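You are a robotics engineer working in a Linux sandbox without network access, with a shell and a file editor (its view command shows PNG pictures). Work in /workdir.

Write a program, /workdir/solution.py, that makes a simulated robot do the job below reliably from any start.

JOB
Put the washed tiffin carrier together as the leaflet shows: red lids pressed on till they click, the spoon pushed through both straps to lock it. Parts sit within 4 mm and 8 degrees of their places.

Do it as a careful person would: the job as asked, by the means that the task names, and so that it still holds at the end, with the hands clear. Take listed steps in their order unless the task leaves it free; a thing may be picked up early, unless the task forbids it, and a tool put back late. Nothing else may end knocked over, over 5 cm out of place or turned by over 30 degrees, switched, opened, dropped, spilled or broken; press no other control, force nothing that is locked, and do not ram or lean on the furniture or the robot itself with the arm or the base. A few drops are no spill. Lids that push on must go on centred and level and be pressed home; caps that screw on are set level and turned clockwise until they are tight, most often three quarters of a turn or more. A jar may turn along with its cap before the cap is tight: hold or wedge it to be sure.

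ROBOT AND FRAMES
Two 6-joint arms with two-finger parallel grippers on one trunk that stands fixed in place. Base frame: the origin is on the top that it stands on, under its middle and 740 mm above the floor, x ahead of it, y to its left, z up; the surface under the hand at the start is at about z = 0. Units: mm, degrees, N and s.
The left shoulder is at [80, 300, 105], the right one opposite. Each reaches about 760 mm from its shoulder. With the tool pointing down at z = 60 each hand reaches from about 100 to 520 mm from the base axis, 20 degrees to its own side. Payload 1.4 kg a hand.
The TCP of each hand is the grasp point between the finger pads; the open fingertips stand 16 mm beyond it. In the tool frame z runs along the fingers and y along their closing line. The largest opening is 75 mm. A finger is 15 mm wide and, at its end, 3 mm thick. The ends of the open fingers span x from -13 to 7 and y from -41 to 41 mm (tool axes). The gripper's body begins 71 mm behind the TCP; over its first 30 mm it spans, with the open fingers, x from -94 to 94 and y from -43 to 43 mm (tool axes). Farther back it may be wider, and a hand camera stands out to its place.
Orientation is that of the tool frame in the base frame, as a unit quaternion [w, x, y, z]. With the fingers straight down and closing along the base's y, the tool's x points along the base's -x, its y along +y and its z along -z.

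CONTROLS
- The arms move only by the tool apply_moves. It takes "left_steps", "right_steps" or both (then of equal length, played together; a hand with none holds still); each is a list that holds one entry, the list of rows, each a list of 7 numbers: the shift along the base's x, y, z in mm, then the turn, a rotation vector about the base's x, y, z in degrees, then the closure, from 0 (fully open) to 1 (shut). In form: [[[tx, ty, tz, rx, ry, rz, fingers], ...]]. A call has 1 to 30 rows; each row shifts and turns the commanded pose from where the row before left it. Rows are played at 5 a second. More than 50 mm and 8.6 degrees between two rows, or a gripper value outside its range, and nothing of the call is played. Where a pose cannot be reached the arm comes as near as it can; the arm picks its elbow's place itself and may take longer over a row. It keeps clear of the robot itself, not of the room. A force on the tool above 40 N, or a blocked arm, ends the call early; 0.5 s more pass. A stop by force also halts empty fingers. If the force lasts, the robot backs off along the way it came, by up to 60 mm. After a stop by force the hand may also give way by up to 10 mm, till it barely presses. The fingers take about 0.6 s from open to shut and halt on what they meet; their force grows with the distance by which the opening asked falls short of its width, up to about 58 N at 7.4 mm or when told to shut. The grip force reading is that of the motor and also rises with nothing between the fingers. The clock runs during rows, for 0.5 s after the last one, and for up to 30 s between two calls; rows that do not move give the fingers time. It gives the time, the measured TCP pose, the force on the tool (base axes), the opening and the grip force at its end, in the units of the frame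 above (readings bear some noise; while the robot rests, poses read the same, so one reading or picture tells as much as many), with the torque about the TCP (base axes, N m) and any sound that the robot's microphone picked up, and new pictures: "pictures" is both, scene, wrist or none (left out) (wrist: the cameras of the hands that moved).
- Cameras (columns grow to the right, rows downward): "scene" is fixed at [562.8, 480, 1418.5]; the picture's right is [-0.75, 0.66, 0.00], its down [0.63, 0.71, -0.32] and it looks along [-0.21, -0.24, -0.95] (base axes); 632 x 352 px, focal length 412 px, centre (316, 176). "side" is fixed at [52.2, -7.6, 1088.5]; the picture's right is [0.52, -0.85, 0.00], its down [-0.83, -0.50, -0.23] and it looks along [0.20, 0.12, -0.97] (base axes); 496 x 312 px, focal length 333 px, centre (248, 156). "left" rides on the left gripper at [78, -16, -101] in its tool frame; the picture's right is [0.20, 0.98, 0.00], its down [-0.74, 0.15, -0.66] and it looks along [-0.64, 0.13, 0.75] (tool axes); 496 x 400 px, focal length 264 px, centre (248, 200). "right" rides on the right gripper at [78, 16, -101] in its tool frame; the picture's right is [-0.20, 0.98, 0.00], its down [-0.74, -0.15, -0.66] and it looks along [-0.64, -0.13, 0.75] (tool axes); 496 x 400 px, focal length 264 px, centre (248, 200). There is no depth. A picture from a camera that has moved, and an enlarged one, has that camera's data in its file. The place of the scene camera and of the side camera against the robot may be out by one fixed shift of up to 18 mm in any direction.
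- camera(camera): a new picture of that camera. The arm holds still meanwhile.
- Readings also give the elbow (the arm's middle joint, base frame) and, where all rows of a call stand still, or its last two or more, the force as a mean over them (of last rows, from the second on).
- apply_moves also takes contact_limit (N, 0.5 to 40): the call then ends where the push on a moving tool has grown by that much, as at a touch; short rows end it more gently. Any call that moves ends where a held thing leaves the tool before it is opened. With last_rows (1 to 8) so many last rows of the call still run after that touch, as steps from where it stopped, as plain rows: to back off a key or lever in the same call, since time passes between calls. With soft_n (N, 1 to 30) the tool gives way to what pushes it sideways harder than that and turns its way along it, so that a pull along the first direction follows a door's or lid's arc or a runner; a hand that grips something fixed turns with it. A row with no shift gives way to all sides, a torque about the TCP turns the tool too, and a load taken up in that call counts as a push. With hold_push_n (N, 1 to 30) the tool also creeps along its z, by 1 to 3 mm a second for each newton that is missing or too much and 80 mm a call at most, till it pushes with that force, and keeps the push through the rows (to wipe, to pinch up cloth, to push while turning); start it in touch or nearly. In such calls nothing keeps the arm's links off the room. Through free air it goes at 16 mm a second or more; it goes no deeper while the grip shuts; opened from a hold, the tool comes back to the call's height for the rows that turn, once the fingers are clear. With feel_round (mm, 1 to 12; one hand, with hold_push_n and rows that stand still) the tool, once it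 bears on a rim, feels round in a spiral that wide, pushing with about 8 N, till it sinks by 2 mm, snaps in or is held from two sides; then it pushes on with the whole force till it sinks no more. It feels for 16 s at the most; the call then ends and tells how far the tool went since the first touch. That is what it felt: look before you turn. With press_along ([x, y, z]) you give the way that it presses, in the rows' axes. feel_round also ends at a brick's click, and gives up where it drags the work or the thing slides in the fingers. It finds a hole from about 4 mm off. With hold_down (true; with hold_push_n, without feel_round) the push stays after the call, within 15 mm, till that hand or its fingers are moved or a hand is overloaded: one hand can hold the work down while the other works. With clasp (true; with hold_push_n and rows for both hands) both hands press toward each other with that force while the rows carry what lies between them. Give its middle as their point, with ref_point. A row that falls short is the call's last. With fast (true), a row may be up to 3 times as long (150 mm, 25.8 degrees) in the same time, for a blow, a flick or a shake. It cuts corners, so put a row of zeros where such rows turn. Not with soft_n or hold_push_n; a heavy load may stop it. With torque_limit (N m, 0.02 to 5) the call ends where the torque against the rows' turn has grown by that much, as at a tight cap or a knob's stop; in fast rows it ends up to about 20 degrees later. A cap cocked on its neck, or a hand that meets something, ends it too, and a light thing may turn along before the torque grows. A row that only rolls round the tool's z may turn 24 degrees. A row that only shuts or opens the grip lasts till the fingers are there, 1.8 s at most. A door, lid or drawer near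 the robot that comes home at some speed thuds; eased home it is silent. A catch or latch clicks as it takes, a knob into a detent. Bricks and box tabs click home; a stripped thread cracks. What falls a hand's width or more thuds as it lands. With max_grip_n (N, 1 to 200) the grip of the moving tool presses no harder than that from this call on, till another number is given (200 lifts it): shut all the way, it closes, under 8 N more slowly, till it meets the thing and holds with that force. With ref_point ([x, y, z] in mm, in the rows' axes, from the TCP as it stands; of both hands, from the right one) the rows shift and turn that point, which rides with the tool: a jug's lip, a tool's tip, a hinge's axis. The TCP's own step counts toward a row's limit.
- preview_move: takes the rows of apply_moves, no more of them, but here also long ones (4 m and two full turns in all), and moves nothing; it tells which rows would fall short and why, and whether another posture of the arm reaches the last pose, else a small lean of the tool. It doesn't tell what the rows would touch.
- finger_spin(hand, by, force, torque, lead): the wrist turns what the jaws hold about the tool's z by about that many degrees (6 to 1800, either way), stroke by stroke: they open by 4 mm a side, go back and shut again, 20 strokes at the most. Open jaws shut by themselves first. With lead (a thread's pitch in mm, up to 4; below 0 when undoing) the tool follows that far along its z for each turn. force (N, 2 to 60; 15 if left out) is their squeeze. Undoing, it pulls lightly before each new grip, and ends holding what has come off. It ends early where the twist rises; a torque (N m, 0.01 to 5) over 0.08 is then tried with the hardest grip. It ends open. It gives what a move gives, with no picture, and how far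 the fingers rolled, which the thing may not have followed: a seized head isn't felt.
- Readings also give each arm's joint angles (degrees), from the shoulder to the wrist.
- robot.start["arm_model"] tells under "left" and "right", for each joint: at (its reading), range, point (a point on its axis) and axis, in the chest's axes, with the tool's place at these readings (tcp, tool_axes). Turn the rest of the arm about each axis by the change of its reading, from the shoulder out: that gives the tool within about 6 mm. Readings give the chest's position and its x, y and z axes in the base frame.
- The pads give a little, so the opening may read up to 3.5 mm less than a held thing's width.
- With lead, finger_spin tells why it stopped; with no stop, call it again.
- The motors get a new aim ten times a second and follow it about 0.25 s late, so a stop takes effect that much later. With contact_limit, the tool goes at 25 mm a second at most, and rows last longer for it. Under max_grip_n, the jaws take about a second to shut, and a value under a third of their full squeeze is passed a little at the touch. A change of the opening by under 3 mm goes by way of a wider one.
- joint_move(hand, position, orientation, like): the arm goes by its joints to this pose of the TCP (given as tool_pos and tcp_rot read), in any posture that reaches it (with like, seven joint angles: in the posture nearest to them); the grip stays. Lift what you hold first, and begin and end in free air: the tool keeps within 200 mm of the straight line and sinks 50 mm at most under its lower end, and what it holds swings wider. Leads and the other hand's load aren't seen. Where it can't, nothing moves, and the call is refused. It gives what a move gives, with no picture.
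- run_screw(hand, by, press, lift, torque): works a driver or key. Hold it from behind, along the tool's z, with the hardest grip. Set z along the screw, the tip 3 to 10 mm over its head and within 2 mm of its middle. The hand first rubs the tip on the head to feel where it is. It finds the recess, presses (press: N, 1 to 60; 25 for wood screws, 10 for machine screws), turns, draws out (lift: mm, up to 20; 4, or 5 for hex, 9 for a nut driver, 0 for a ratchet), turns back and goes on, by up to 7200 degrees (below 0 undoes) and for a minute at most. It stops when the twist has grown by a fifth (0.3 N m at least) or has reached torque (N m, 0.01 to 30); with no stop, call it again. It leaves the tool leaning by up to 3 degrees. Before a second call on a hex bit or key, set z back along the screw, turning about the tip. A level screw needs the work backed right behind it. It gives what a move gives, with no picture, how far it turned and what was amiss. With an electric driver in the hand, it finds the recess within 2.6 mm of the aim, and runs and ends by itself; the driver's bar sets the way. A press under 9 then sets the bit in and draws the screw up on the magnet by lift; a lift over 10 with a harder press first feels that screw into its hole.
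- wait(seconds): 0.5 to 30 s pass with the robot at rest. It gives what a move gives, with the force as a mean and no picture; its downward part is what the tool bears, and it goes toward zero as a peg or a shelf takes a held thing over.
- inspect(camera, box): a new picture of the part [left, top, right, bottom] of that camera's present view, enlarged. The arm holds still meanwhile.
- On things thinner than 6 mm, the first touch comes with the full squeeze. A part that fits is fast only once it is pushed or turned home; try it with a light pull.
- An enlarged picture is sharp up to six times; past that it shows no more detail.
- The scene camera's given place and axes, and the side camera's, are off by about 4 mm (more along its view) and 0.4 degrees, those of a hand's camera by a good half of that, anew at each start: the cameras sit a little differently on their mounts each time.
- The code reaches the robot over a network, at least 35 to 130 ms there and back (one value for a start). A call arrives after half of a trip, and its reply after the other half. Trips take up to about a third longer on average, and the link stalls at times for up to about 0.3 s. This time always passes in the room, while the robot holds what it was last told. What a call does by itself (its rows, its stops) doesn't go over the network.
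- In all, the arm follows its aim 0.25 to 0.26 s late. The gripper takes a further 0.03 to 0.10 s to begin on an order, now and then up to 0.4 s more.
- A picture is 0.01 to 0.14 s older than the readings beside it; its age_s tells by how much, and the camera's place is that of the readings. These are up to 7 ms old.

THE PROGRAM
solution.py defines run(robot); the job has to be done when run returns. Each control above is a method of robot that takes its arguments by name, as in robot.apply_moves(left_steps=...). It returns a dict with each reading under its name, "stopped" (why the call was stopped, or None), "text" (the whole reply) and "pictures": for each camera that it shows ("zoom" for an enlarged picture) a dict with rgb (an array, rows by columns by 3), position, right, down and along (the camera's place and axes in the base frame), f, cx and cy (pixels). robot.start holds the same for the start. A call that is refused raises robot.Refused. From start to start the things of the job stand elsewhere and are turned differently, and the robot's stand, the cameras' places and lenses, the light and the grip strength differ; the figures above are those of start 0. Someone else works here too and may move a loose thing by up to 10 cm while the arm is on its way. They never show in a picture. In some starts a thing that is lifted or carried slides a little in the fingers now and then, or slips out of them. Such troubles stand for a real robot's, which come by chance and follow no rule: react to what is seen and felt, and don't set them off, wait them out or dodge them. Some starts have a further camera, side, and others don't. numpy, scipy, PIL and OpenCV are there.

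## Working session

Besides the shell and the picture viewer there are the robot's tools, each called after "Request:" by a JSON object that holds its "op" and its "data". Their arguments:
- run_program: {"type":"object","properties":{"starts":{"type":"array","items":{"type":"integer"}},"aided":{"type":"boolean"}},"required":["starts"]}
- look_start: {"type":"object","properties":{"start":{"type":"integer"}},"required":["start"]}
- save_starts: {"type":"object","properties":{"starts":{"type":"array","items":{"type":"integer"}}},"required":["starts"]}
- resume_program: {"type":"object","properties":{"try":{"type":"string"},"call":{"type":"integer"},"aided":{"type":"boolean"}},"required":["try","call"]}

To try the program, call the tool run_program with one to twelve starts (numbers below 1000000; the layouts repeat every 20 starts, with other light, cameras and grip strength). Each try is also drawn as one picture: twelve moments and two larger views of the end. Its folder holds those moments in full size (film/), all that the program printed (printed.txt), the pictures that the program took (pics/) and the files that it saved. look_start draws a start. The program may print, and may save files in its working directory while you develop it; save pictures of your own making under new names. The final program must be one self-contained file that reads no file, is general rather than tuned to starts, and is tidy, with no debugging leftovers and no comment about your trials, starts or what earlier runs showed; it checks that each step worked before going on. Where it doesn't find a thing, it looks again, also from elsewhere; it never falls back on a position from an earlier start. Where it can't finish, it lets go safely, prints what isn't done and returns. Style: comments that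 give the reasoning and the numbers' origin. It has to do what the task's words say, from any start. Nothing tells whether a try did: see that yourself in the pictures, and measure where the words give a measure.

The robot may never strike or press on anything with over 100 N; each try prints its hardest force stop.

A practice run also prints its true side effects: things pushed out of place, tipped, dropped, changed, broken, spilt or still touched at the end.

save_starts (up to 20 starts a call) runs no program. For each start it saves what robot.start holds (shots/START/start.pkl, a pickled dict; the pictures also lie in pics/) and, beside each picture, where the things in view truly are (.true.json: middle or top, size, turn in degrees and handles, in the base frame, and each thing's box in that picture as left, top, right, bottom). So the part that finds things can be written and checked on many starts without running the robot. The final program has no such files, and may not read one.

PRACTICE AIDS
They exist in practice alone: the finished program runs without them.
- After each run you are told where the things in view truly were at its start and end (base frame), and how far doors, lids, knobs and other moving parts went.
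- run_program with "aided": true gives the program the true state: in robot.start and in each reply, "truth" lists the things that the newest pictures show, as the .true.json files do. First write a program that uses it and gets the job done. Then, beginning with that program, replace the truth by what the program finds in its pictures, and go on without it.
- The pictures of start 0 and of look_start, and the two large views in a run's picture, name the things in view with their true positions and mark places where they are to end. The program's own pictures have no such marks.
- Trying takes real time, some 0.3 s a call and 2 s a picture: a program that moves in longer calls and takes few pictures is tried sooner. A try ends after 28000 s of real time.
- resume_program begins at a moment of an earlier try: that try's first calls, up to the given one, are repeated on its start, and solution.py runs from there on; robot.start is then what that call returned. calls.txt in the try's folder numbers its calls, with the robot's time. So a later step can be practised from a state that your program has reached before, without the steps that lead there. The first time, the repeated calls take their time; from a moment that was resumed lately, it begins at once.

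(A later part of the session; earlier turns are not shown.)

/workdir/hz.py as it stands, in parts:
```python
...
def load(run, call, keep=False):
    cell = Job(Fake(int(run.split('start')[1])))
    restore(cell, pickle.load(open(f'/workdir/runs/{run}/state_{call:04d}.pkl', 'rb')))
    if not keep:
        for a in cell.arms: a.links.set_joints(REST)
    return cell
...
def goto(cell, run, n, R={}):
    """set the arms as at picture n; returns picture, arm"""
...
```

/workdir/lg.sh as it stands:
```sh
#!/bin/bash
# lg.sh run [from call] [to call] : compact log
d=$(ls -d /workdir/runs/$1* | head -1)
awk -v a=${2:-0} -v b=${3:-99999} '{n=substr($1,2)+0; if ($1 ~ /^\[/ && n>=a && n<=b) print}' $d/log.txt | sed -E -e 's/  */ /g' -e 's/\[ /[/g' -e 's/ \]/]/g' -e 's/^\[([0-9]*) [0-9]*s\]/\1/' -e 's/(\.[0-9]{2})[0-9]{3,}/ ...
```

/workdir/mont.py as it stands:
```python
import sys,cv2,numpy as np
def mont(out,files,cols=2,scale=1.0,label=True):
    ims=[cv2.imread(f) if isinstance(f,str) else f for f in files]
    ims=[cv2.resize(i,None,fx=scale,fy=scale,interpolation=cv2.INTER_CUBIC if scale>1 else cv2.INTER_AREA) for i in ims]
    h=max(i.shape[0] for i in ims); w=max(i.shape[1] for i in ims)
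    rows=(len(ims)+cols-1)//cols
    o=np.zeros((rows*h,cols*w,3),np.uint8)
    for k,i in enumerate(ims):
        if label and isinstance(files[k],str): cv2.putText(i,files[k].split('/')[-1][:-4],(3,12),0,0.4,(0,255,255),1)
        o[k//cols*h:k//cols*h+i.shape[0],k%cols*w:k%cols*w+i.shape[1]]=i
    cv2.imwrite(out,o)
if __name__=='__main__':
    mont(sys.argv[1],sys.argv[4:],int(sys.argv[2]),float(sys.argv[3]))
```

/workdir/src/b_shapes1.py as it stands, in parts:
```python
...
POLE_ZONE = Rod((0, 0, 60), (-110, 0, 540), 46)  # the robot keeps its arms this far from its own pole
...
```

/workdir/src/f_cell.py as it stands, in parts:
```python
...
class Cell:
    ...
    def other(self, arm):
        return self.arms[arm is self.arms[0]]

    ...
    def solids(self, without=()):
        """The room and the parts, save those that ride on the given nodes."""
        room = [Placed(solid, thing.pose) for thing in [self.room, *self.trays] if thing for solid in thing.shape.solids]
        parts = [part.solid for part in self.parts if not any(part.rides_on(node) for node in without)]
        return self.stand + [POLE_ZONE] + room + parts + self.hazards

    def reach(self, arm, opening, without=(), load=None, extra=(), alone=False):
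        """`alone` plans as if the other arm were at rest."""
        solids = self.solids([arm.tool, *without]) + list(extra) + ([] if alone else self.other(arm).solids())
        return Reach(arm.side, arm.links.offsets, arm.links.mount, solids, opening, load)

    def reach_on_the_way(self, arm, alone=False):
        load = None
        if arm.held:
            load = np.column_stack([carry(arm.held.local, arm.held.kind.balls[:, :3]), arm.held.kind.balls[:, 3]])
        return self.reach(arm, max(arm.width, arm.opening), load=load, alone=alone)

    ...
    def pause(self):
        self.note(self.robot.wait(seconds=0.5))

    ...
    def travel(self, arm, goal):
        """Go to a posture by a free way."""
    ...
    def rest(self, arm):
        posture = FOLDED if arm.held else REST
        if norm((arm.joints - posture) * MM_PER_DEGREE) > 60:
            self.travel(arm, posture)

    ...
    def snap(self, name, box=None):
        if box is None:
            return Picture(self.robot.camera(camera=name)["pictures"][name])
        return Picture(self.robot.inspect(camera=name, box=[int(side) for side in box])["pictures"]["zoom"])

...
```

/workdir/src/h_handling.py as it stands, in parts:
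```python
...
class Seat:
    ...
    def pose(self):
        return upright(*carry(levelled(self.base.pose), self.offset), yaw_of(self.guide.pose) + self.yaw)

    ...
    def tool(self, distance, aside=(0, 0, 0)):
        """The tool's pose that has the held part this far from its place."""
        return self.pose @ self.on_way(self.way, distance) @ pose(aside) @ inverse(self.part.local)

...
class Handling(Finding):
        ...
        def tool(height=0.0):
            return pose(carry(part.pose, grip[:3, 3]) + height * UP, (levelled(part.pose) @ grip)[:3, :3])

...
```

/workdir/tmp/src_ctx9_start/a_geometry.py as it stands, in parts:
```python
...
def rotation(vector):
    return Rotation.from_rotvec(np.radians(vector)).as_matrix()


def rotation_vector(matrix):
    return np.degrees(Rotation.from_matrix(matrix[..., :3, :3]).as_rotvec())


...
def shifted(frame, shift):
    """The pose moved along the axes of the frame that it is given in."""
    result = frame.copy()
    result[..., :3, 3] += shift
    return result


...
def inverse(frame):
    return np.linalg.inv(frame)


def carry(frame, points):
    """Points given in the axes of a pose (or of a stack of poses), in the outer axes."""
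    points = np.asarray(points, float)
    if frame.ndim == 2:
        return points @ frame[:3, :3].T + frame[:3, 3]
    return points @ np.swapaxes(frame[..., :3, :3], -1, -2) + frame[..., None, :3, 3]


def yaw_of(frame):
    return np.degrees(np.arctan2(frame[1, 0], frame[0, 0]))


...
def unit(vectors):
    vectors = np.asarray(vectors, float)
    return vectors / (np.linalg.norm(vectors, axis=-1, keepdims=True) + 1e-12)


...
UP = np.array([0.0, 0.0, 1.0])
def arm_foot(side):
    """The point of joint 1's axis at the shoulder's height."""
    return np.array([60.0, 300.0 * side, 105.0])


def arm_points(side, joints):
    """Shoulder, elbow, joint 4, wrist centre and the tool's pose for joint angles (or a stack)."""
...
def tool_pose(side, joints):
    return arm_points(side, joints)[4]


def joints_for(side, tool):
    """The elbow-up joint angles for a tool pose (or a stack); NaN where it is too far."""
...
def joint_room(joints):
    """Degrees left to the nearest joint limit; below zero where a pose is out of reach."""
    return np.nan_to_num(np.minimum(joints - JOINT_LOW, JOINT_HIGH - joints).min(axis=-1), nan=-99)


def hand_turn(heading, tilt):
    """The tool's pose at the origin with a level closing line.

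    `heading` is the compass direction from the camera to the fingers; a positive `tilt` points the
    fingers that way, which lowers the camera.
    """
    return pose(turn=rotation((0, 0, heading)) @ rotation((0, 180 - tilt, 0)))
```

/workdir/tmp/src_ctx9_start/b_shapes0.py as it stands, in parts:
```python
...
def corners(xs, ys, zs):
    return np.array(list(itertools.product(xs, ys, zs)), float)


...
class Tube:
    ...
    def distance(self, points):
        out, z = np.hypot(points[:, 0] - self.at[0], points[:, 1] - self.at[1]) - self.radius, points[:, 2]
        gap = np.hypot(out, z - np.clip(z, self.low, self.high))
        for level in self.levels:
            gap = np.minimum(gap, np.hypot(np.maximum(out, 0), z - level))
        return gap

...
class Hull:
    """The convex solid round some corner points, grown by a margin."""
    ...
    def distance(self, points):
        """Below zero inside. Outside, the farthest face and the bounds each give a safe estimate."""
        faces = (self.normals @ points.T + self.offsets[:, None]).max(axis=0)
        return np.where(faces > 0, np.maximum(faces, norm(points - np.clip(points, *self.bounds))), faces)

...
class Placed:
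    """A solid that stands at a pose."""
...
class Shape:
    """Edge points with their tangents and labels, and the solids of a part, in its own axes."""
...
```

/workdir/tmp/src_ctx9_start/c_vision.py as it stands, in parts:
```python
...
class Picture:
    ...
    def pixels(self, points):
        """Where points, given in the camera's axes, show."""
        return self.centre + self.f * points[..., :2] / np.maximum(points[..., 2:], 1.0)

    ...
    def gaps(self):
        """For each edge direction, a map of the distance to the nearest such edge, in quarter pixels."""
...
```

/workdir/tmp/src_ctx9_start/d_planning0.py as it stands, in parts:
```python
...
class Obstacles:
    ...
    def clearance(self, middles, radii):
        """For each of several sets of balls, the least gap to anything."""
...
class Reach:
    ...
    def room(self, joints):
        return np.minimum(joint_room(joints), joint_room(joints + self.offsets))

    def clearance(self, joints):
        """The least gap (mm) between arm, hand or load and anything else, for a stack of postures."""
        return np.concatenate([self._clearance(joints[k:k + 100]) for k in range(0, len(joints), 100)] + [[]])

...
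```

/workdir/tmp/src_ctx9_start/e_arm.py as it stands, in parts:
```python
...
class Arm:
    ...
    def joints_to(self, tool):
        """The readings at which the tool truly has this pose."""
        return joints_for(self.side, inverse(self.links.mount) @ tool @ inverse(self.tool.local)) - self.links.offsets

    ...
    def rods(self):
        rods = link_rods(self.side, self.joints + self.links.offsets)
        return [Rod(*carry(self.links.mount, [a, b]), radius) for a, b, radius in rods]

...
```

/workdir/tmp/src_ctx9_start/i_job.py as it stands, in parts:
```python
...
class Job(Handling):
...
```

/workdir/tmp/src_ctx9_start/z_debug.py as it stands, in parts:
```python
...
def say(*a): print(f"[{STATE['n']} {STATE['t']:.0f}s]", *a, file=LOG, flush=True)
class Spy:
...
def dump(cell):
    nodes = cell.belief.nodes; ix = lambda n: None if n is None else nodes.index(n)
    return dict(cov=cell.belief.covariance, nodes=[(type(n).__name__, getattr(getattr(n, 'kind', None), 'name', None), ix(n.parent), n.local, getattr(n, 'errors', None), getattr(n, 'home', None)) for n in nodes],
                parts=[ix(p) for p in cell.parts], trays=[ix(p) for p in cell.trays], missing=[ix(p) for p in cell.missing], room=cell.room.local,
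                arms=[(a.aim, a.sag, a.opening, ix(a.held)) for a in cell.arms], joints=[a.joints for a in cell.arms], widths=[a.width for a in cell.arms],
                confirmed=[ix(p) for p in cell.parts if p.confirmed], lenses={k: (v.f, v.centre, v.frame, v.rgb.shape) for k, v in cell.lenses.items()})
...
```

```bash
cd /workdir && cat runs/025_start25/printed.txt | cut -c1-400 | tail -20; W=170 ./lg.sh 025_start25 885 925 | cut -c1-150; ls runs/025_start25/; cat e12.py | head -40
```

```text
DONE
885 glide r z=79.4 miss [-0.7 -1. 0.8] 0.4 F [-0. -1. 2.] 
886 glide r z=66.7 miss [0.4 -0.9 0.2] 0.3 F [1. -1. 2.] 
887 glide r z=54.0 miss [-0.2 0.8 -0.8] 0.7 F [-0. -0. 2.] 
889 see 889 pot: OK 0.95/2/188 [-0.3 0.8 -0.4 0.6 0. -0.] sd [1.2 1.4 1.1]
890 glide r z=44.6 miss [-0.1 0.5 -0.1] 0.5 F [-0. 0. 1.] 
891 glide r z=35.2 miss [-0.1 0.7 0.1] 0.7 F [-0. -0. 2.] 
892 glide r z=32.2 miss [0.4 0.5 0.1] 0.5 F [4. 0. 1.] 
894 glide r z=61.7 miss [-0.4 0.1 -0.7] 0.3 F [0. 1. -3.] 
895 glide r z=91.7 miss [-1.5 -0.1 0.] 0.2 F [1. 0. -2.] 
895 width 42.5
895 PLACE right pot
897 see 897 pot: OK 0.93/0/164 [0.1 0.8 0. -0.1 0.2 0.2] sd [1.2 1.9 1.5]
897 way 6 0 12.0
900 see 900 pot: OK 0.88/0/164 [0. 0.1 0.1 0.1 0. 0.] sd [0.2 0.9 0.2]
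901 glide r z=64.0 miss [1.6 -0.7 1.6] 0.7 F [3. 6. 1.] 
902 glide r z=46.0 miss [0.4 -0. 0.8] 0.5 F [-2. -2. 1.] 
903 glide r z=28.0 miss [-1.2 0.4 -1.3] 0.5 F [-1. -0. 2.] 
904 reply {'the right forearm leant on something, up to 6 N': ''}
904 glide r z=10.0 miss [-0.7 -3. -2.2] 0.4 F [-2. -5. 3.] 
905 reply {'the right forearm leant on something, up to 6 N': ''}
906 see 906 pot: OK 0.87/0/163 [0.1 0.4 0. -0. -0.1 -0.] sd [0.2 0.7 0.2]
907 reply {'the right forearm leant on something, up to 7 N': ''}
907 glide r z=10.0 miss [-2.1 -3.9 -2.] 0.8 F [-1. -1. 1.] 
908 reply {'the right forearm leant on something, up to 5 N': ''}
908 glide r z=10.0 miss [-3.9 -5.5 -1.2] 1.7 F [2. 4. 2.] 
909 reply {'the right forearm leant on something, up to 4 N': ''}
909 glide r z=10.0 miss [-3. -4.9 -0.8] 1.3 F [-0. -2. 1.] 
910 glide r z=10.0 miss [-3. -3.6 -1.3] 1.2 F [1. 1. 2.] 
911 reply {'the right forearm leant on something, up to 4 N': ''}
911 glide r z=10.0 miss [-1.5 -2.4 -1.2] 0.5 F [-1. -5. 1.] 
912 reply {'the right forearm leant on something, up to 5 N': ''}
912 glide r z=10.0 miss [-2.2 -4. -0.5] 1.3 F [3. 3. 2.] 
913 reply {'the right forearm leant on something, up to 5 N': ''}
913 glide r z=8.0 miss [-2.5 -3.5 -2.] 1.2 F [1. -2. 3.] 
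914 reply {'the right forearm leant on something, up to 10 N': ''}
914 glide r z=6.0 miss [-2. -3. -3.4] 1.0 F [-0. -2. 5.] 
915 reply {'the right forearm leant on something, up to 15 N': ''}
915 glide r z=4.0 miss [-2.8 -4.5 -3.9] 1.4 F [-1. -4. 8.] 
916 reply {'the right forearm leant on something, up to 17 N': ''}
916 glide r z=2.0 miss [-5.6 -7.5 -3.7] 2.7 F [-1. -3. 9.] 
917 reply {'the right forearm leant on something, up to 17 N': ''}
919 glide r z=70.5 miss [-1.9 -0.1 0.3] 0.2 F [0. 0. -3.] 
920 glide r z=100.5 miss [-0.2 -0.7 0.4] 0.2 F [1. 0. -3.] 
922 see 922 pot: OK 0.94/26/168 0.95/8/168 [12.8 -4.9 0.2 0.4 -0.5 0.1] sd [2.7 2.7 1.4]
922 after True [0.02 9.5 0.19 0.]
922 truth pickle pot [360.0, -31.0, 19.0] 82.0 0 [4.0, 34.0] belief [355.02 -34.36 4.02] 72.0
922 fetch pot left lack 0.0 seat [0.59 -11.01] [355.02 -34.36 4.02] tilt 20.0 [3.01 -0.64 38.43]
922 PICK left pot
calls.txt
film
film.png
log.txt
pics
printed.txt
sees.pkl
solution.py
state_0038.pkl
state_0055.pkl
state_0082.pkl
state_0098.pkl
state_0142.pkl
state_0162.pkl
state_0191.pkl
state_0199.pkl
state_0218.pkl
state_0246.pkl
state_0264.pkl
state_0295.pkl
state_0313.pkl
state_0341.pkl
state_0357.pkl
state_0402.pkl
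state_0420.pkl
state_0443.pkl
state_0461.pkl
state_0499.pkl
state_0515.pkl
state_0537.pkl
state_0556.pkl
state_0621.pkl
state_0711.pkl
state_0729.pkl
state_0769.pkl
state_0788.pkl
state_0829.pkl
state_0849.pkl
state_0878.pkl
state_0895.pkl
state_0922.pkl
state_0938.pkl
state_0966.pkl
state_0980.pkl
state_1009.pkl
state_1029.pkl
state_1057.pkl
state_1076.pkl
state_1103.pkl
state_1121.pkl
state_1166.pkl
state_1181.pkl
state_1243.pkl
def run(robot):
    cell = Job(Spy(robot)); out = []
    try:
        cell.survey(THINGS); rng = np.random.default_rng(int(abs(robot.start['left_tool_pos'][0]) * 100))
        cell.parts = []
        for arm in cell.arms: cell.rest(arm)
        for k in range(260):
            arm = cell.arms[k % 2]; reach = cell.reach_on_the_way(arm)
            while True:
                spot = (rng.uniform(-60, 420), rng.uniform(-480, 480), rng.uniform(30, 260))
                q = joints_for(arm.side, shifted(hand_turn(rng.uniform(0, 360), rng.uniform(-20, 50)), spot))
                if joint_room(q) > 2 and 6 < reach.clearance(q[None])[0] < (29 if k % 4 < 2 else 99): break
            qs = np.linspace(arm.aim, q, 31); tools = tool_pose(arm.side, qs)
            turns = rotation_vector(tools[1:, :3, :3] @ np.swapaxes(tools[:-1, :3, :3], 1, 2))
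            rows = [[*s, 0.0] for s in np.hstack([np.diff(tools[:, :3, 3], axis=0), turns]).round(4).tolist()]
            try: r = robot.preview_move(**{f'{arm.name}_steps': [rows]})
            except robot.Refused as e: r = dict(text=str(e))
            out.append((arm.side, qs, reach.clearance(qs), r['text']))
    except Exception: say(traceback.format_exc()); print(traceback.format_exc()[-300:])
    pickle.dump(out, open('probe.pkl', 'wb'))
```

```bash
cd /workdir && cat > tmp/t3.py <<'EOF'
from hz import *
np.set_printoptions(suppress=True, precision=1, linewidth=200)
def report(run, state, n):
    cell = load(run, state, keep=True); p, arm = goto(cell, run, n)
    print('==', run, n, arm.name, 'q', arm.joints, 'off', arm.links.offsets, 'tool', arm.tool.place, 'room', cell.room.place, yaw_of(cell.room.pose))
    for r in arm.rods(): print('   rod', r.a, r.b, r.radius)
    names = ['stand%d' % k for k in range(len(cell.stand))] + ['pole zone'] + ['leaflet', 'table', 'ahead', 'right', 'left']
    sol = cell.stand + [POLE_ZONE] + [Placed(s, cell.room.pose) for s in cell.room.shape.solids]
    for nm, s in list(zip(names, sol)) + [(q.kind.name, q.solid) for q in cell.parts] + [('other', Shape(*cell.other(arm).solids()))]:
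        g = [ (s.distance(np.linspace(r.a, r.b, 12)) - r.radius).min() for r in arm.rods()]
        if min(g[1:]) < 60: print('    ', nm, np.array(g))
    return cell, arm
report('025_start25', 895, 906)
report('025_start27', 799, 810)
report('025_start28', 1087, 1099)
EOF
python3 tmp/t3.py; ls runs/025_start34/state* | tail -8; ls runs/*/probe.pkl
```

```text
== 025_start25 906 right q [ 57.5  19.6 103.7  44.3 136.1  76.2] off [-0.4  0.6  0.5  1.5 -1.4  0.3] tool [346.2 -34.8  43.9] room [550.6 153.2  -0. ] -0.1274811815653962
   rod [  79.9 -285.7  103.7] [ 127.  -208.7  351.8] 46.0
   rod [ 127.  -208.7  351.8] [ 145.  -180.2  401.4] 55.0
   rod [ 145.  -180.2  401.4] [256.4 -10.9 263.9] 40.0
   rod [256.4 -10.9 263.9] [264.   -0.4 191. ] 42.0
     two-well tin [319.  321.2 105.5  41. ]
     frame [311.7 303.8  77.2  31.8]
== 025_start27 810 right q [-65.5 -28.5 148.3  44.   55.9 -56.3] off [-0.1  0.8 -0.4 -2.1  0.4 -4. ] tool [ 183.2 -445.3   39.3] room [501.   -0.7  -0. ] -0.15720224645985525
   rod [  57.4 -315.5  104.3] [   3.8 -202.8  337. ] 46.0
   rod [   3.8 -202.8  337. ] [  15.6 -230.1  389.1] 55.0
   rod [  15.6 -230.1  389.1] [ 104.6 -423.2  267.4] 40.0
   rod [ 104.6 -423.2  267.4] [ 114.8 -444.1  197.2] 42.0
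== 025_start28 1099 right q [-27.3 -30.8 138.3  51.1  76.1 -25.9] off [-0.1  0.4  0.4 -2.7 -1.1 -3.6] tool [ 237.3 -374.    79.8] room [551.5 142.6  -0. ] 0.07048593312456645
   rod [  69.  -311.8  106. ] [ -52.2 -250.1  332.2] 46.0
   rod [ -52.2 -250.1  332.2] [ -36.1 -258.7  389.4] 55.0
   rod [ -36.1 -258.7  389.4] [ 171.2 -365.8  314.9] 40.0
   rod [ 171.2 -365.8  314.9] [ 198.  -379.4  247.3] 42.0
     right [ 90.3 134.6  42.2  26.7]
runs/025_start34/state_1356.pkl
runs/025_start34/state_1394.pkl
runs/025_start34/state_1486.pkl
runs/025_start34/state_1528.pkl
runs/025_start34/state_1552.pkl
runs/025_start34/state_1571.pkl
runs/025_start34/state_1588.pkl
runs/025_start34/state_1683.pkl
runs/019_start3/probe.pkl
runs/019_start7/probe.pkl
```

```bash
cd /workdir && ls runs/025_start25/film runs/025_start25/pics | head -40; ls runs/025_start25/pics | wc -l; cat vs.py | head -30; W=150 ./lg.sh 025_start34 1486 1500
```

```text
runs/025_start25/film:
00_0s.png
01_58s.png
02_115s.png
03_166s.png
04_256s.png
05_375s.png
06_579s.png
07_754s.png
08_934s.png
09_1091s.png
10_1350s.png
11_1636s.png

runs/025_start25/pics:
000_left.json
000_left.png
000_right.json
000_right.png
000_scene.json
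000_scene.png
000_side.json
000_side.png
004_scene.json
004_scene.png
005_zoom.json
005_zoom.png
006_zoom.json
006_zoom.png
007_zoom.json
007_zoom.png
008_zoom.json
008_zoom.png
009_zoom.json
009_zoom.png
010_zoom.json
010_zoom.png
011_zoom.json
011_zoom.png
012_zoom.json
534
# vs.py run n1 n2 ... : draw the logged fits (green matched, red unmatched; blue = guess when no fit) -> tmp/a.png
import sys,glob,pickle,cv2,numpy as np,os
from mont import mont
d=glob.glob(f'/workdir/runs/{sys.argv[1]}*')[0]; f=open(d+'/sees.pkl','rb'); R=[]
while True:
    try: R.append(pickle.load(f))
    except EOFError: break
files=[p for p in sorted(glob.glob(d+'/pics/*.png'),key=lambda p:int(os.path.basename(p).split('_')[0])) if not os.path.basename(p).startswith('000')]
s=float(os.environ.get('S',1.5)); ims=[]
for n in map(int,sys.argv[2:]):
    rs=[r for r in R if r['n']==n]
    if not rs: continue
    im=cv2.resize(cv2.imread(files[rs[0]['pic']-1]),None,fx=s,fy=s,interpolation=cv2.INTER_CUBIC)
    for r in rs if not os.environ.get('RAW') else ():
        if r['pixels'] is not None:
            for p,m in zip(r['pixels'],r['matched']): cv2.circle(im,tuple((((p+.5)*s-.5)*16).round().astype(int).tolist()),9,(0,255,0) if m>.5 else (0,0,255),-1,cv2.LINE_AA,4)
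        if not r['ok']:
            for p in r['guessed']: cv2.circle(im,tuple((((p+.5)*s-.5)*16).round().astype(int).tolist()),9,(255,128,0),-1,cv2.LINE_AA,4)
    cv2.putText(im,str(n),(3,14),0,.5,(0,255,255)); ims.append(im)
if os.path.exists('/workdir/tmp/a.png'): os.remove('/workdir/tmp/a.png')
mont('/workdir/tmp/a.png',ims,min(int(os.environ.get('C',2)),len(ims)))
1486 glide r z=254.9 miss [0.5 -0.3 -0.5] 0.5 F [-4. -1. -4.] 
1486 PLACE right spoon
1488 see 1488 spoon: OK 0.13/1/204 0.69/15/160 [9.7 4.2 -11.1 2.9 -11.4 -1.5] sd [1.3 0.1 0.3]
1489 way 3 0 1.94
1492 see 1492 handle: NO 0.51/5/280 0.46/2/254 [-0.9 -2.5 2. 0. 0.1 -0.1] sd [1.4 2.2 2.2]
1492 see 1492 knobbed lid: NO 0.33/4/174 0.61/13/215 [12.1 -26.3 -0.2 -0.1 0. 0.1] sd [1.9 1.8 2.1]
1492 see 1492 frame: OK 0.21/3/343 0.72/16/447 [-24.1 15.4 -0.7 0.2 0.2 -16.4] sd [2. 2.6 2.2]
1492 way 4 -7 -3.69
1493 reply {'the right forearm leant on something, up to 23 N': ''}
1493 watch 6 1.16
1494 reply {'the right forearm leant on something, up to 29 N': ''}
1495 reply {'the right forearm leant on something, up to 26 N': ''}
1496 see 1496 spoon: NO 0.29/4/161 0.52/6/153 [-1.2 -1.5 -7.6 -1.9 -2.4 0.8] sd [3. 0.3 0.3]
1496 see 1496 handle: OK 0.74/7/224 0.74/9/210 [-1.4 -2.5 1.7 0.3 0.9 0.5] sd [2.2 3.2 2.8]
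1496 see 1496 knobbed lid: NO 0.45/20/66 [0.5 -0.6 -0.6 -0.9 0.2 -0.1] sd [1.6 1.1 0.2]
1496 see 1496 frame: OK 0.69/4/406 [-0.1 0.9 -0.1 0.3 -0.1 0.1] sd [2. 0.9 0.2]
1497 see 1497 handle: OK 0.77/10/351 0.79/6/347 [6.4 0.5 -2.4 -1.2 0.5 -0.7] sd [2.9 2.9 2.5]
1497 see 1497 knobbed lid: NO 0.63/39/192 [-0.9 1.6 0.2 0.1 -0. -0.1] sd [0.6 1. 0.2]
1497 see 1497 frame: NO 0.71/37/191 [1.8 -0.9 -0.1 -0. 0. 0.5] sd [0.5 1.7 0.2]
1497 see 1497 spoon: OK 0.08/27/84 0.89/19/75 [0.6 -6. 8. 6.3 12.6 6.1] sd [3.1 2. 0.7]
1498 reply {'the right forearm leant on something, up to 26 N': ''}
1498 glide r z=169.9 miss [-0.4 -1.1 -0.5] 1.1 F [-1. -2. -3.] 
1499 glide r z=169.9 miss [-1.4 1.5 1.2] 0.3 F [-2. -4. -4.] 
1500 glide r z=169.9 miss [-2.5 2.6 2.3] 0.6 F [2. 1. 2.] 
```

View /workdir/runs/025_start34/film.png

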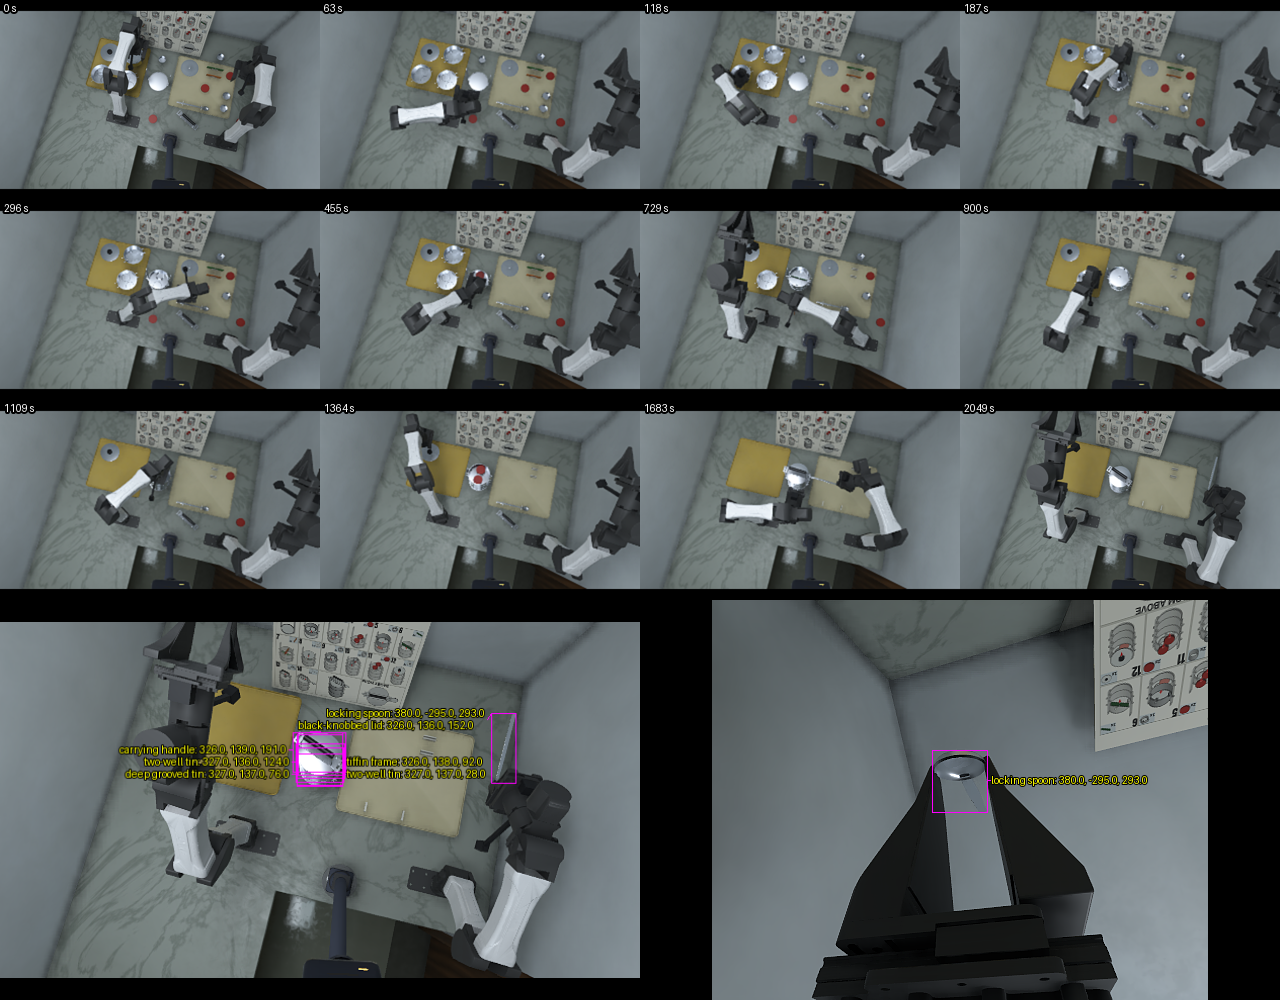

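```bash
cd /workdir && cat > tmp/t4.py <<'EOF'
from hz import *
import re
np.set_printoptions(suppress=True, precision=1, linewidth=200)
for r in ('019_start3','019_start7'):
    out = pickle.load(open(f'runs/{r}/probe.pkl','rb'))
    print(len(out)); k=0
    for side, qs, cl, text in out:
        if 'meet' in text and k<4: k+=1; print(text[:700]); print(cl.round()); 
    print(out[0][3][:600])
    break
cell = load('025_start28', 1087, keep=True); p, arm = goto(cell, '025_start28', 1099)
T = shifted(tool_pose(-1, arm.joints), -14*UP); print(carry(T, [(84,16,-110),(-44,0,-166),(0,0,0)]) - (60,-300,0))
cell = load('025_start27', 799, keep=True); p, arm = goto(cell, '025_start27', 810)
T = shifted(tool_pose(-1, arm.joints), -4*UP); print(carry(T, [(84,16,-110),(-44,0,-166),(0,0,0)]) - (60,-300,0))
EOF
python3 tmp/t4.py
```

```text
260
right hand would fall short: row 26, 27, 28, 29, 30 (row 26: the arm would meet the other arm; short by 7.0 mm and 1.0 degrees; no clear posture reaches the last pose from here; it does with the tool turned by [11.0, -6.0, -8.0] degrees about the base axes)
[ 30.  30.  30.  30.  30.  30.  30.  30.  30.  30.  30.  30.  30.  30.  30.  30.  30.  30.  30.  30.  30.  30.  30.  30.  14.  -2. -28. -58. -37. -11.   6.]
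left hand would fall short: row 22, 23, 24, 25, 26, 27, 28, 29, 30 (row 22: the arm would meet the robot's body; short by 15.0 mm and 2.0 degrees; another posture of the arm reaches the last pose)
[ 30.  30.  30.  30.  30.  30.  30.  30.  30.  30.  30.  30.  30.  30.  30.  30.  30.  30.  30.  24.   4. -12. -24. -21. -20.  -6.  10.  30.  30.  30.  18.]
right hand would fall short: row 22, 23, 24, 25, 26, 27, 28, 29, 30 (row 22: the arm would meet the robot's body; short by 7.0 mm and 2.0 degrees; another posture of the arm reaches the last pose)
[ 30.  30.  30.  30.  30.  30.  30.  30.  30.  30.  30.  30.  30.  30.  30.  30.  30.  30.  30.  30.  28.  -0. -21. -28. -38. -35. -35. -36. -18.  -3.  13.]
left hand would fall short: row 30 (row 30: the arm would meet the robot's body; short by 17.0 mm and 2.0 degrees; no clear posture reaches the last pose from here)
[30. 30. 30. 30. 30. 30. 30. 30. 30. 30. 30. 30. 30. 30. 30. 30. 30. 30. 30. 30. 30. 30. 30. 30. 30. 30. 30. 30. 30. 26.  7.]
every row is in reach
[[ 52.8 -57.4 127.4]
 [145.3 -75.1 231.9]
 [176.  -67.   63.1]]
[[  -1.8 -115.1   71.2]
 [  65.1 -142.8  191.7]
 [ 130.7 -135.4   33.2]]
```

```bash
cd /workdir && W=160 ./lg.sh 025_start24 440 632 | grep -v "glide.*F \[-\?[0-9]\. -\?[0-9]\. -\?[0-9]\.\] $" | cut -c1-160; ls runs/025_start24/state* | tail -7
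```

```text
441 see 441 deep tin: OK 0.81/2/450 0.81/1/450 [-0.5 0.6 -0.5 0.1 0. 0.3] sd [0.9 0.9 0.5]
441 see 441 two-well tin: OK 0.85/3/118 [-0.1 0.4 -0.2 0.1 0.1 0.3] sd [0.5 0.4 0.4]
441 see 441 frame: OK 0.86/1/266 [0.3 0. -0.4 -0. 0. -0.1] sd [0.4 0.4 0.3]
442 see 442 deep tin: OK 0.78/3/360 0.78/0/359 [0. -0.6 0.2 0. -0. 0.] sd [0.4 0.5 0.2]
442 see 442 two-well tin: OK 0.75/4/189 [0.4 -0.4 0.1 0. -0. -0.1] sd [0.3 0.5 0.2]
442 see 442 frame: OK 0.79/3/360 [0.2 -0.3 0.1 -0.1 -0. -0.1] sd [0.3 0.4 0.2]
442 see 442 long divider: OK 0.73/5/148 0.85/1/150 [-0.4 0.2 -0.3 0. 0.2 -0.] sd [0.3 0.4 0.3]
442 enter 26.0 0 True [24.53 1.11 0.73 0.41]
445 see 445 deep tin: OK 0.82/4/447 0.82/1/446 [0.4 -0.1 0.6 -0. 0. -0.] sd [0.4 0.4 0.4]
445 see 445 two-well tin: OK 0.87/2/125 [-0.4 0.1 -0.1 0.1 0.1 0.1] sd [0.3 0.3 0.3]
445 see 445 frame: OK 0.86/1/266 [-0.1 -0.1 0.1 -0.1 -0. 0.] sd [0.3 0.2 0.3]
446 see 446 deep tin: OK 0.77/0/366 0.78/0/365 [-0.1 -0.1 0. 0. 0. 0.] sd [0.2 0.3 0.2]
446 see 446 two-well tin: OK 0.75/0/197 [0.1 0. 0. 0. -0. -0.] sd [0.2 0.3 0.2]
446 see 446 frame: OK 0.82/3/380 [-0.1 -0.1 0.1 -0.1 -0.1 -0.1] sd [0.2 0.3 0.2]
446 see 446 long divider: OK 0.64/10/163 0.82/1/160 [-1.4 -0.7 -0.6 -1.1 2.8 -0.4] sd [0.3 0.4 0.3]
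461 see 461 deep tin: OK 0.81/6/425 0.81/3/425 [1.1 1. 0.1 0.1 0.3 0.2] sd [1. 1. 0.6]
461 see 461 two-well tin: OK 0.83/4/143 [-0.6 0.6 -0.2 0.2 0.1 0.] sd [0.5 0.5 0.4]
461 see 461 frame: OK 0.90/5/279 [0.1 0.1 -0.3 -0.1 -0.2 0.3] sd [0.5 0.4 0.3]
462 see 462 deep tin: OK 0.75/5/359 0.75/3/356 [0.3 -0.5 0.2 0. 0.3 0.2] sd [0.8 0.8 0.6]
462 see 462 two-well tin: OK 0.74/4/198 [0.7 0.1 0.1 0.1 -0. -0.] sd [0.4 0.5 0.3]
462 see 462 frame: OK 0.82/5/352 [0.1 -0.1 0.1 -0.1 -0.2 -0.] sd [0.3 0.5 0.3]
462 see 462 long divider: OK 0.82/12/124 0.84/0/127 [0.4 -0.3 0.3 -0.7 -0.7 -0.] sd [0.4 0.8 0.5]
462 enter 26.0 1 False [23.04 1.27 1.96 0.11]
463 glide r z=60.2 miss [-0.4 1.5 -1.3] 0.2 F [0. -2. 11.] 
465 see 465 deep tin: OK 0.78/3/389 0.78/0/385 [0.2 0. 0.2 0. 0.1 0.1] sd [0.4 0.4 0.4]
465 see 465 two-well tin: OK 0.74/1/147 [0.3 -0.1 0. -0.1 -0.1 -0.] sd [0.3 0.3 0.3]
465 see 465 frame: OK 0.91/7/299 [-0.2 -0. -0.4 -0. -0.1 0.1] sd [0.3 0.2 0.2]
466 see 466 deep tin: OK 0.69/5/386 0.69/2/386 [0.2 -0.1 -0.1 0.1 0.1 -0.] sd [0.2 0.4 0.2]
466 see 466 two-well tin: OK 0.75/7/195 [0.5 0. 0. 0.1 0. -0.] sd [0.2 0.4 0.2]
466 see 466 frame: OK 0.82/2/350 [0.1 -0.2 -0. -0. -0.1 -0.1] sd [0.2 0.3 0.2]
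466 see 466 long divider: OK 0.20/8/92 0.81/6/114 [4.2 -2.2 4. -1.1 -11.1 -4.2] sd [0.4 0.7 0.4]
477 see 477 deep tin: OK 0.67/16/428 0.79/2/422 [2.7 -3.4 0.3 -0.2 -0.2 3.] sd [1. 1. 0.7]
477 see 477 two-well tin: OK 0.78/1/144 [0.1 -0.3 -0.1 -0.1 0. -0.2] sd [0.4 0.5 0.5]
477 see 477 frame: OK 0.78/10/426 [-0.7 -0. 0.1 -0. -0.1 0.3] sd [0.3 0.3 0.5]
477 see 477 long divider: OK 0.28/15/159 0.94/13/169 [6.9 -2.5 8.6 -0.6 -16. 1.] sd [0.4 0.4 0.6]
477 after True [8.59 7.36 15.96 1.14]
477 TROUBLE the long divider doesn't sit right
479 fetch long divider left lack 7.35 seat [-0.12 1.22] [305.74 7.89 59.72] tilt 6.99 [31.1 -0. 34.73]
479 move long divider left 1.33 [390. 160. 4.] 0.0 11
479 PICK left long divider
483 see 483 deep tin: OK 0.77/4/530 0.78/0/526 [1. 0.6 0.3 -0.1 0.1 0.5] sd [1.2 1.2 0.9]
483 see 483 long divider: OK 0.89/5/205 [-1.3 1.9 4.2 -0.6 1.2 -1.] sd [1. 1.7 2.7]
483 see 483 frame: OK 0.76/2/368 [-0.4 -0.1 -0.2 -0.1 0.1 -0.1] sd [0.3 0.5 0.5]
487 see 487 long divider: OK 0.79/2/112 0.80/0/115 [-0.1 1.3 0.4 0.1 0.4 -0.4] sd [0.9 1.1 1.]
493 see 493 long divider: OK 0.85/1/116 0.86/0/120 [-0.2 -0.3 0.5 0.2 -0.2 0.1] sd [0.9 0.6 1.]
498 TROUBLE the fingers closed to 11.1 mm on the long divider
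501 fetch long divider left lack 2.85 seat [-0.18 1.14] [302.63 6.17 63.43] tilt 6.99 [31.1 -0. 34.73]
501 move long divider left 1.32 [390. 160. 4.] 0.0 10
501 PICK left long divider
505 see 505 long divider: OK 0.81/6/129 0.86/1/128 [-0.3 -1.2 0.6 0. -0.1 0.4] sd [0.9 0.8 0.8]
512 see 512 long divider: OK 0.87/3/114 [-0.2 -0.3 0.8 0.1 -0. 0.2] sd [0.9 0.6 0.8]
518 width 1.9
518 PLACE left long divider
520 see 520 long divider: OK 0.88/2/107 [-0.9 0.3 0.7 0.6 0.1 -0.3] sd [1.8 0.6 1.2]
520 way 1 0 12.0
523 see 523 long divider: OK 0.89/1/143 [-0.2 -0.2 -0.2 -0.1 -0.2 0.1] sd [1. 0.2 0.5]
530 see 530 long divider: OK 0.86/1/143 [-0.3 -0.2 -0.2 -0.1 -0. 0.] sd [0.8 0.2 0.4]
535 glide l z=-0.0 miss [-1.1 -0.1 -2.3] 0.8 F [-7. 2. 13.] 
541 see 541 long divider: OK 0.94/2/146 [1.7 2.2 -0.8 -0.1 -0.1 0.5] sd [3.1 3. 1.2]
541 after True [-0.09 2.4 0.08 0.45]
541 truth long divider [390.0, 158.0, 18.0] 1.0 0 [4.0, 32.0] belief [389.3 159.04 3.91] -179.6
541 fetch long divider left lack 1.32 seat [-0.18 1.14] [389.3 159.04 3.91] tilt 9.99 [31.56 -0. 34.97]
541 PICK left long divider
545 see 545 long divider: OK 0.85/3/187 [-2.3 -1.2 -0.1 -0.1 -0. 0.2] sd [1.8 1. 0.9]
551 see 551 long divider: OK 0.88/1/179 [0.1 -0.1 -0.1 0. 0. -0.1] sd [1.1 0.7 0.9]
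556 width 1.9
556 PLACE left long divider
558 see 558 long divider: OK 0.93/1/60 [-0.5 -0.3 0.4 -0.4 0.9 0.2] sd [2. 0.6 1.3]
558 way 0 0 2.32
561 see 561 deep tin: OK 0.72/3/453 0.72/0/454 [-1.4 -0.9 0.6 -0.2 0.2 0.1] sd [1.2 1. 0.8]
561 see 561 two-well tin: OK 0.70/1/165 [-0.1 -0.2 0.1 -0. 0.1 0.2] sd [0.5 0.5 0.6]
561 see 561 frame: OK 0.78/0/273 [-0.1 0.1 -0. 0. 0.1 -0.] sd [0.3 0.4 0.5]
561 way 0 0 2.24
562 watch 16 0.73
565 see 565 deep tin: OK 0.75/1/466 0.75/0/465 [0. -0.4 0.1 -0.1 -0. 0.1] sd [0.7 0.7 0.7]
565 see 565 two-well tin: OK 0.81/1/148 [0.2 0. 0.4 0.1 0. -0.] sd [0.5 0.3 0.5]
565 see 565 frame: OK 0.85/2/258 [-0. -0. -0.4 -0.1 -0.1 -0.] sd [0.3 0.2 0.5]
566 see 566 deep tin: OK 0.76/2/451 0.77/0/452 [-0.3 0.5 -0.4 0.1 0. 0.3] sd [1.2 1.1 0.8]
566 see 566 two-well tin: OK 0.78/2/198 [-0.1 0.1 -0.1 0.1 0.1 0.1] sd [0.3 0.6 0.4]
566 see 566 frame: OK 0.83/1/441 [-0. 0.1 0.1 -0.1 0. 0.1] sd [0.2 0.4 0.4]
566 see 566 long divider: OK 0.81/2/188 0.82/2/188 [1.4 -0.2 0. -0.1 -1.1 0.4] sd [1. 0.5 1.2]
571 see 571 deep tin: OK 0.73/8/410 0.73/1/411 [0.6 -1.3 0.2 -0.1 0. 0.3] sd [0.6 0.6 0.6]
571 see 571 two-well tin: OK 0.80/10/198 [1. -0.3 -0.1 0. -0.2 -0.1] sd [0.4 0.3 0.4]
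571 see 571 frame: OK 0.81/3/290 [-0.2 0.2 0.1 0. 0.2 0.1] sd [0.3 0.2 0.4]
572 see 572 deep tin: OK 0.81/4/430 0.81/0/430 [-0.3 -0.2 0.2 -0. -0. 0.] sd [0.1 0.3 0.3]
572 see 572 two-well tin: OK 0.82/5/173 [-0.2 -0.3 0.1 0.1 0. -0.] sd [0.2 0.3 0.3]
572 see 572 frame: OK 0.83/1/381 [-0.1 -0. 0. -0. -0. 0.] sd [0.1 0.3 0.3]
572 see 572 long divider: OK 0.93/2/181 [-0. 0. -0.2 -0.2 -0.1 -0.1] sd [0.3 0.4 0.5]
582 see 582 deep tin: OK 0.77/1/392 0.78/0/392 [-0.4 0.4 -0. -0. -0. -0.3] sd [0.9 0.9 0.5]
582 see 582 two-well tin: OK 0.80/2/191 [0.4 0.2 -0.1 0.1 -0.1 -0.1] sd [0.5 0.4 0.4]
582 see 582 frame: OK 0.84/3/288 [-0.4 0.2 -0.1 0. 0.2 0.3] sd [0.4 0.4 0.3]
583 see 583 deep tin: OK 0.80/1/431 0.81/0/431 [0.2 -0.3 0.1 -0. -0. 0.] sd [0.4 0.4 0.3]
583 see 583 two-well tin: OK 0.83/2/171 [-0.3 -0.2 -0.1 -0. 0.1 0.1] sd [0.3 0.4 0.2]
583 see 583 frame: OK 0.80/1/387 [0.2 0.1 0. -0. -0. 0.] sd [0.2 0.3 0.2]
583 see 583 long divider: OK 0.85/6/173 [0.3 0.3 -0.4 -0.1 0. -0.] sd [0.3 0.4 0.4]
583 enter 26.0 0 False [22.28 1.34 0.79 0.21]
586 see 586 deep tin: OK 0.78/1/385 0.78/0/385 [-0.1 0. 0.1 -0.1 -0. -0.] sd [0.4 0.4 0.4]
586 see 586 two-well tin: OK 0.86/1/185 [0.3 -0. -0.1 0.1 -0. -0.] sd [0.3 0.3 0.3]
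586 see 586 frame: OK 0.83/1/283 [-0.2 -0.1 -0. -0.1 0.1 0.] sd [0.3 0.2 0.2]
587 see 587 deep tin: OK 0.78/2/427 0.78/0/429 [-0.1 -0.2 0.1 0. 0. -0.] sd [0.2 0.3 0.2]
587 see 587 two-well tin: OK 0.82/3/187 [-0.3 -0.2 -0. 0. 0. 0.] sd [0.1 0.2 0.2]
587 see 587 frame: OK 0.82/0/412 [-0. 0. -0. -0. -0. 0.] sd [0.1 0.2 0.2]
587 see 587 long divider: OK 0.85/1/143 0.84/0/143 [0.2 -0.1 0.2 -0.1 -0. -0.] sd [0.2 0.3 0.3]
595 see 595 deep tin: OK 0.76/2/504 0.77/0/503 [-0.9 0.1 0.2 -0. 0.1 0.1] sd [0.8 0.8 0.6]
595 see 595 two-well tin: OK 0.83/2/141 [0.3 -0.2 -0.1 0. -0. 0.2] sd [0.3 0.5 0.4]
595 see 595 frame: OK 0.76/1/363 [-0. -0.1 0.1 -0.1 0. 0.] sd [0.2 0.4 0.4]
595 see 595 long divider: OK 0.84/5/176 0.85/0/180 [-0.8 0.1 -0.2 -0.2 -0.2 -0.2] sd [0.4 0.4 0.5]
595 after True [-0.11 0.6 0.26 0.24]
595 truth deep grooved tin [305.0, 0.0, 76.0] -86.0 1 [46.0, 106.0] belief [302.78 0.63 51.22] 93.8
595 truth long divider [305.0, -1.0, 66.0] -86.0 1 [51.0, 81.0] belief [302.78 0.63 51.22] 93.8
595 PUT short divider cpu 76 MB 248
595 fetch short divider right lack 0.0 seat [9.32 9.32] [393.75 -330.37 4.] tilt 26.0 [-25.95 0. 35.45]
595 PICK right short divider
600 see 600 short divider: OK 0.92/2/162 [-0. 1.7 -0.1 -0.2 0. -0.3] sd [1.6 1.5 0.9]
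606 see 606 short divider: OK 0.95/4/171 [0.1 -1.1 -0.3 -0. 0.1 0.1] sd [1.2 0.6 0.8]
616 width 1.9
616 PLACE right short divider
618 see 618 short divider: OK 0.94/5/89 [2.1 -0.8 1.8 -0.1 -1.2 -0.4] sd [2. 0.6 1.3]
618 way 3 0 10.21
621 see 621 deep tin: OK 0.79/1/500 0.79/0/499 [-0. 0.1 -0.1 0.1 0.1 0.2] sd [1. 0.9 0.7]
621 see 621 two-well tin: OK 0.76/2/178 [-0.2 0.3 0. 0.1 0.1 0.1] sd [0.3 0.5 0.4]
621 see 621 long divider: OK 0.84/2/160 [-0.4 -0. -0.1 -0.2 0. 0.1] sd [0.3 0.4 0.5]
621 see 621 frame: OK 0.78/1/445 [0.2 -0.1 -0.1 0. -0.1 0.] sd [0.2 0.4 0.4]
621 way 3 0 10.21
622 watch 11 0.38
623 reply {'left hand out of reach, approached as far as the arm can': 'row 15 (row 15: the arm would meet the other arm; short by 18.0 mm and 5.0 degrees)'}
623 TROUBLE the left arm was stopped on its way: left hand out of reach, approached as far as the arm can
628 reply {'right hand out of reach, approached as far as the arm can': 'row 3 (row 3: the arm would meet the other arm; short by 7.0 mm and 0.0 degrees)'}
629 glide r z=197.8 miss [-0.1 -0.7 8.1] 0.4 F [-2. -5. -4.] right hand out of reach, approached as far as the arm can
629 TROUBLE the right hand was stopped as it rose: right hand out of reach, approached as far as the arm can
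630 reply {'right hand out of reach, approached as far as the arm can': 'row 1 (row 1: the arm would meet the other arm; short by 8.0 mm and 1.0 degrees)'}
631 glide r z=224.8 miss [-0. -0.1 35.] 0.0 F [-3. -4. -4.] right hand out of reach, approached as far as the arm can
631 TROUBLE the right hand was stopped as it rose: right hand out of reach, approached as far as the arm can
632 reply {'right hand out of reach, approached as far as the arm can': 'row 1 (row 1: the arm would meet the other arm; short by 7.0 mm and 1.0 degrees)'}
runs/025_start24/state_0501.pkl
runs/025_start24/state_0518.pkl
runs/025_start24/state_0541.pkl
runs/025_start24/state_0556.pkl
runs/025_start24/state_0595.pkl
runs/025_start24/state_0616.pkl
runs/025_start24/state_0643.pkl
```

```bash
cd /workdir && cat > e13.py <<'EOF'
def run(robot):
    cell = Job(Spy(robot)); out = []; shots = []
    try:
        left, right = cell.arms
        for arm in cell.arms: cell.rest(arm)
        cell.hazards = [Placed(Hull(corners((150, 700), (-700, 700), (0, 200))), np.eye(4)), Placed(Hull(corners((-500, 700), (-900, -440), (0, 900))), np.eye(4)),
                        Placed(Hull(corners((520, 900), (-700, 700), (0, 900))), np.eye(4))]
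        def look(spot, sight, far):
            sight = unit(np.array(sight, float)); right_ = unit(np.cross(sight, UP)); down = np.cross(sight, right_)
            best = None
            for roll in range(0, 360, 30):
                cam = pose(spot - far * sight, np.stack([right_, down, sight], 1) @ rotation((0, 0, roll)))
                q = left.joints_to(cam @ inverse(left.camera.local))
                if joint_room(q) > 3 and cell.reach_on_the_way(left).clearance(q[None])[0] > 25 and (best is None or joint_room(q) > joint_room(best)): best = q
            if best is None: say('no view', spot, sight); return
            cell.travel(left, best); cell.pause(); p = cell.snap('left')
            shots.append(dict(rgb=p.rgb, f=p.f, centre=p.centre, cam=left.camera.pose, q=right.joints))
        for q, views in (((25, 0, 65, 75, 90, 0), [((0.4, -1, 0), 330), ((0.0, -1, -0.3), 330)]), ((75, -10, 70, 80, 90, 0), [((-0.3, -1, 0), 300), ((-1, -0.6, 0), 260), ((-0.5, -1, -0.6), 260)]),
                         ((60, -10, 70, 30, 136, 76), [((0, -1, 0), 330), ((-0.5, -1, -0.3), 330)])):
            cell.rest(left); cell.travel(right, np.array(q, float)); cell.pause()
            for sight, far in views: look(arm_points(-1, right.joints)[3], sight, far)
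            for name in cell.posts:
                px = cell.lenses[name].pixels(carry(inverse(cell.lenses[name].frame), arm_points(-1, right.joints)[3]))
                size = np.array([cell.lenses[name].width, cell.lenses[name].height]); c = np.clip(px - size / 6, 0, size * 2 / 3); p = cell.snap(name, [*c, *(c + size / 3)])
                shots.append(dict(rgb=p.rgb, f=p.f, centre=p.centre, cam=p.frame, q=right.joints))
        cell.rest(left); cell.rest(right)
        look(np.array([60, -300, 90.]), (-0.4, -1, -0.5), 420); look(np.array([60, -300, 300.]), (-0.3, -1, 0), 450); cell.rest(left)
        pickle.dump(shots, open('shots.pkl', 'wb'))
        rng = np.random.default_rng(1); cell.hazards = []
        def preview(arm, qs):
            tools = tool_pose(arm.side, qs)
            turns = rotation_vector(tools[1:, :3, :3] @ np.swapaxes(tools[:-1, :3, :3], 1, 2))
            rows = [[*s, 0.0] for s in np.hstack([np.diff(tools[:, :3, 3], axis=0), turns]).round(4).tolist()]
            try: r = robot.preview_move(**{f'{arm.name}_steps': [rows]})
            except robot.Refused as e: r = dict(text=str(e))
            out.append((arm.side, qs, cell.other(arm).joints, r['text']))
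        for k in range(300):
            arm = cell.arms[k % 2]
            while True:
                a, r = rng.uniform(-140, 140), rng.uniform(90, 210)
                spot = arm_foot(arm.side) * (1, 1, 0) + (r * np.cos(np.radians(a)), r * np.sin(np.radians(a)), rng.uniform(0, 40))
                tool = shifted(hand_turn(rng.uniform(0, 360), rng.uniform(-20, 52)), spot)
                qs = joints_for(arm.side, np.array([shifted(tool, h * UP) for h in np.linspace(110, 0, 22)]))
                if joint_room(qs).min() > 2 and cell.reach_on_the_way(arm).clearance(qs[:1])[0] > 25: break
            preview(arm, np.vstack([np.linspace(arm.aim, qs[0], 10)[:-1], qs]))
        for q in ((60, 20, 90, 60, 90, 0), (55, 10, 90, 30, 120, 60), (70, 10, 80, 80, 60, -50)):
            cell.travel(right, np.array(q, float)); reach = cell.reach_on_the_way(left)
            for k in range(70):
                while True:
                    spot = arm_points(-1, right.joints)[3] + rng.normal(size=3) * 110
                    q = joints_for(1, shifted(hand_turn(rng.uniform(0, 360), rng.uniform(-20, 70)), spot))
                    if joint_room(q) < 2: continue
                    qs = np.linspace(left.aim, q, 200); gaps = reach.clearance(qs)
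                    if gaps.min() < -10 and spot[2] > 60: break
                end = np.argmax(gaps < -10); begin = np.flatnonzero(gaps[:end] > 29.9)
                begin = max((begin[-1] if len(begin) else 0) - 10, 1)
                preview(left, np.vstack([np.linspace(left.aim, qs[begin], 10)[:-1], np.linspace(qs[begin], qs[end], 22)]))
    except Exception: say(traceback.format_exc()); print(traceback.format_exc()[-300:])
    pickle.dump(out, open('probe.pkl', 'wb'))
EOF
cat tmp/dry.py | head -30; time python3 tmp/dry.py /workdir/e13.py 2>&1 | tail
```

```text
import mock, hz, sys
from mock import *
cell, m = build(3)
hz.Job0 = hz.Job
import types
src = open(sys.argv[1]).read().replace("cell = Job(Spy(robot))", "cell = CELL")
g = dict(vars(hz)); g['CELL'] = cell
exec(src, g); g['run'](m); print(STATE['n'], m.t)
  File "<string>", line 45, in run
  File "<string>", line 34, in preview
AttributeError: 'Mock' object has no attribute 'preview_move'

Traceback (most recent call last):
  File "<string>", line 45, in run
  File "<string>", line 34, in preview
AttributeError: 'Mock' object has no attribute 'preview_move'

26 76.80000000000045
real	0m1.579s
user	0m1.868s
sys	0m0.064s
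```

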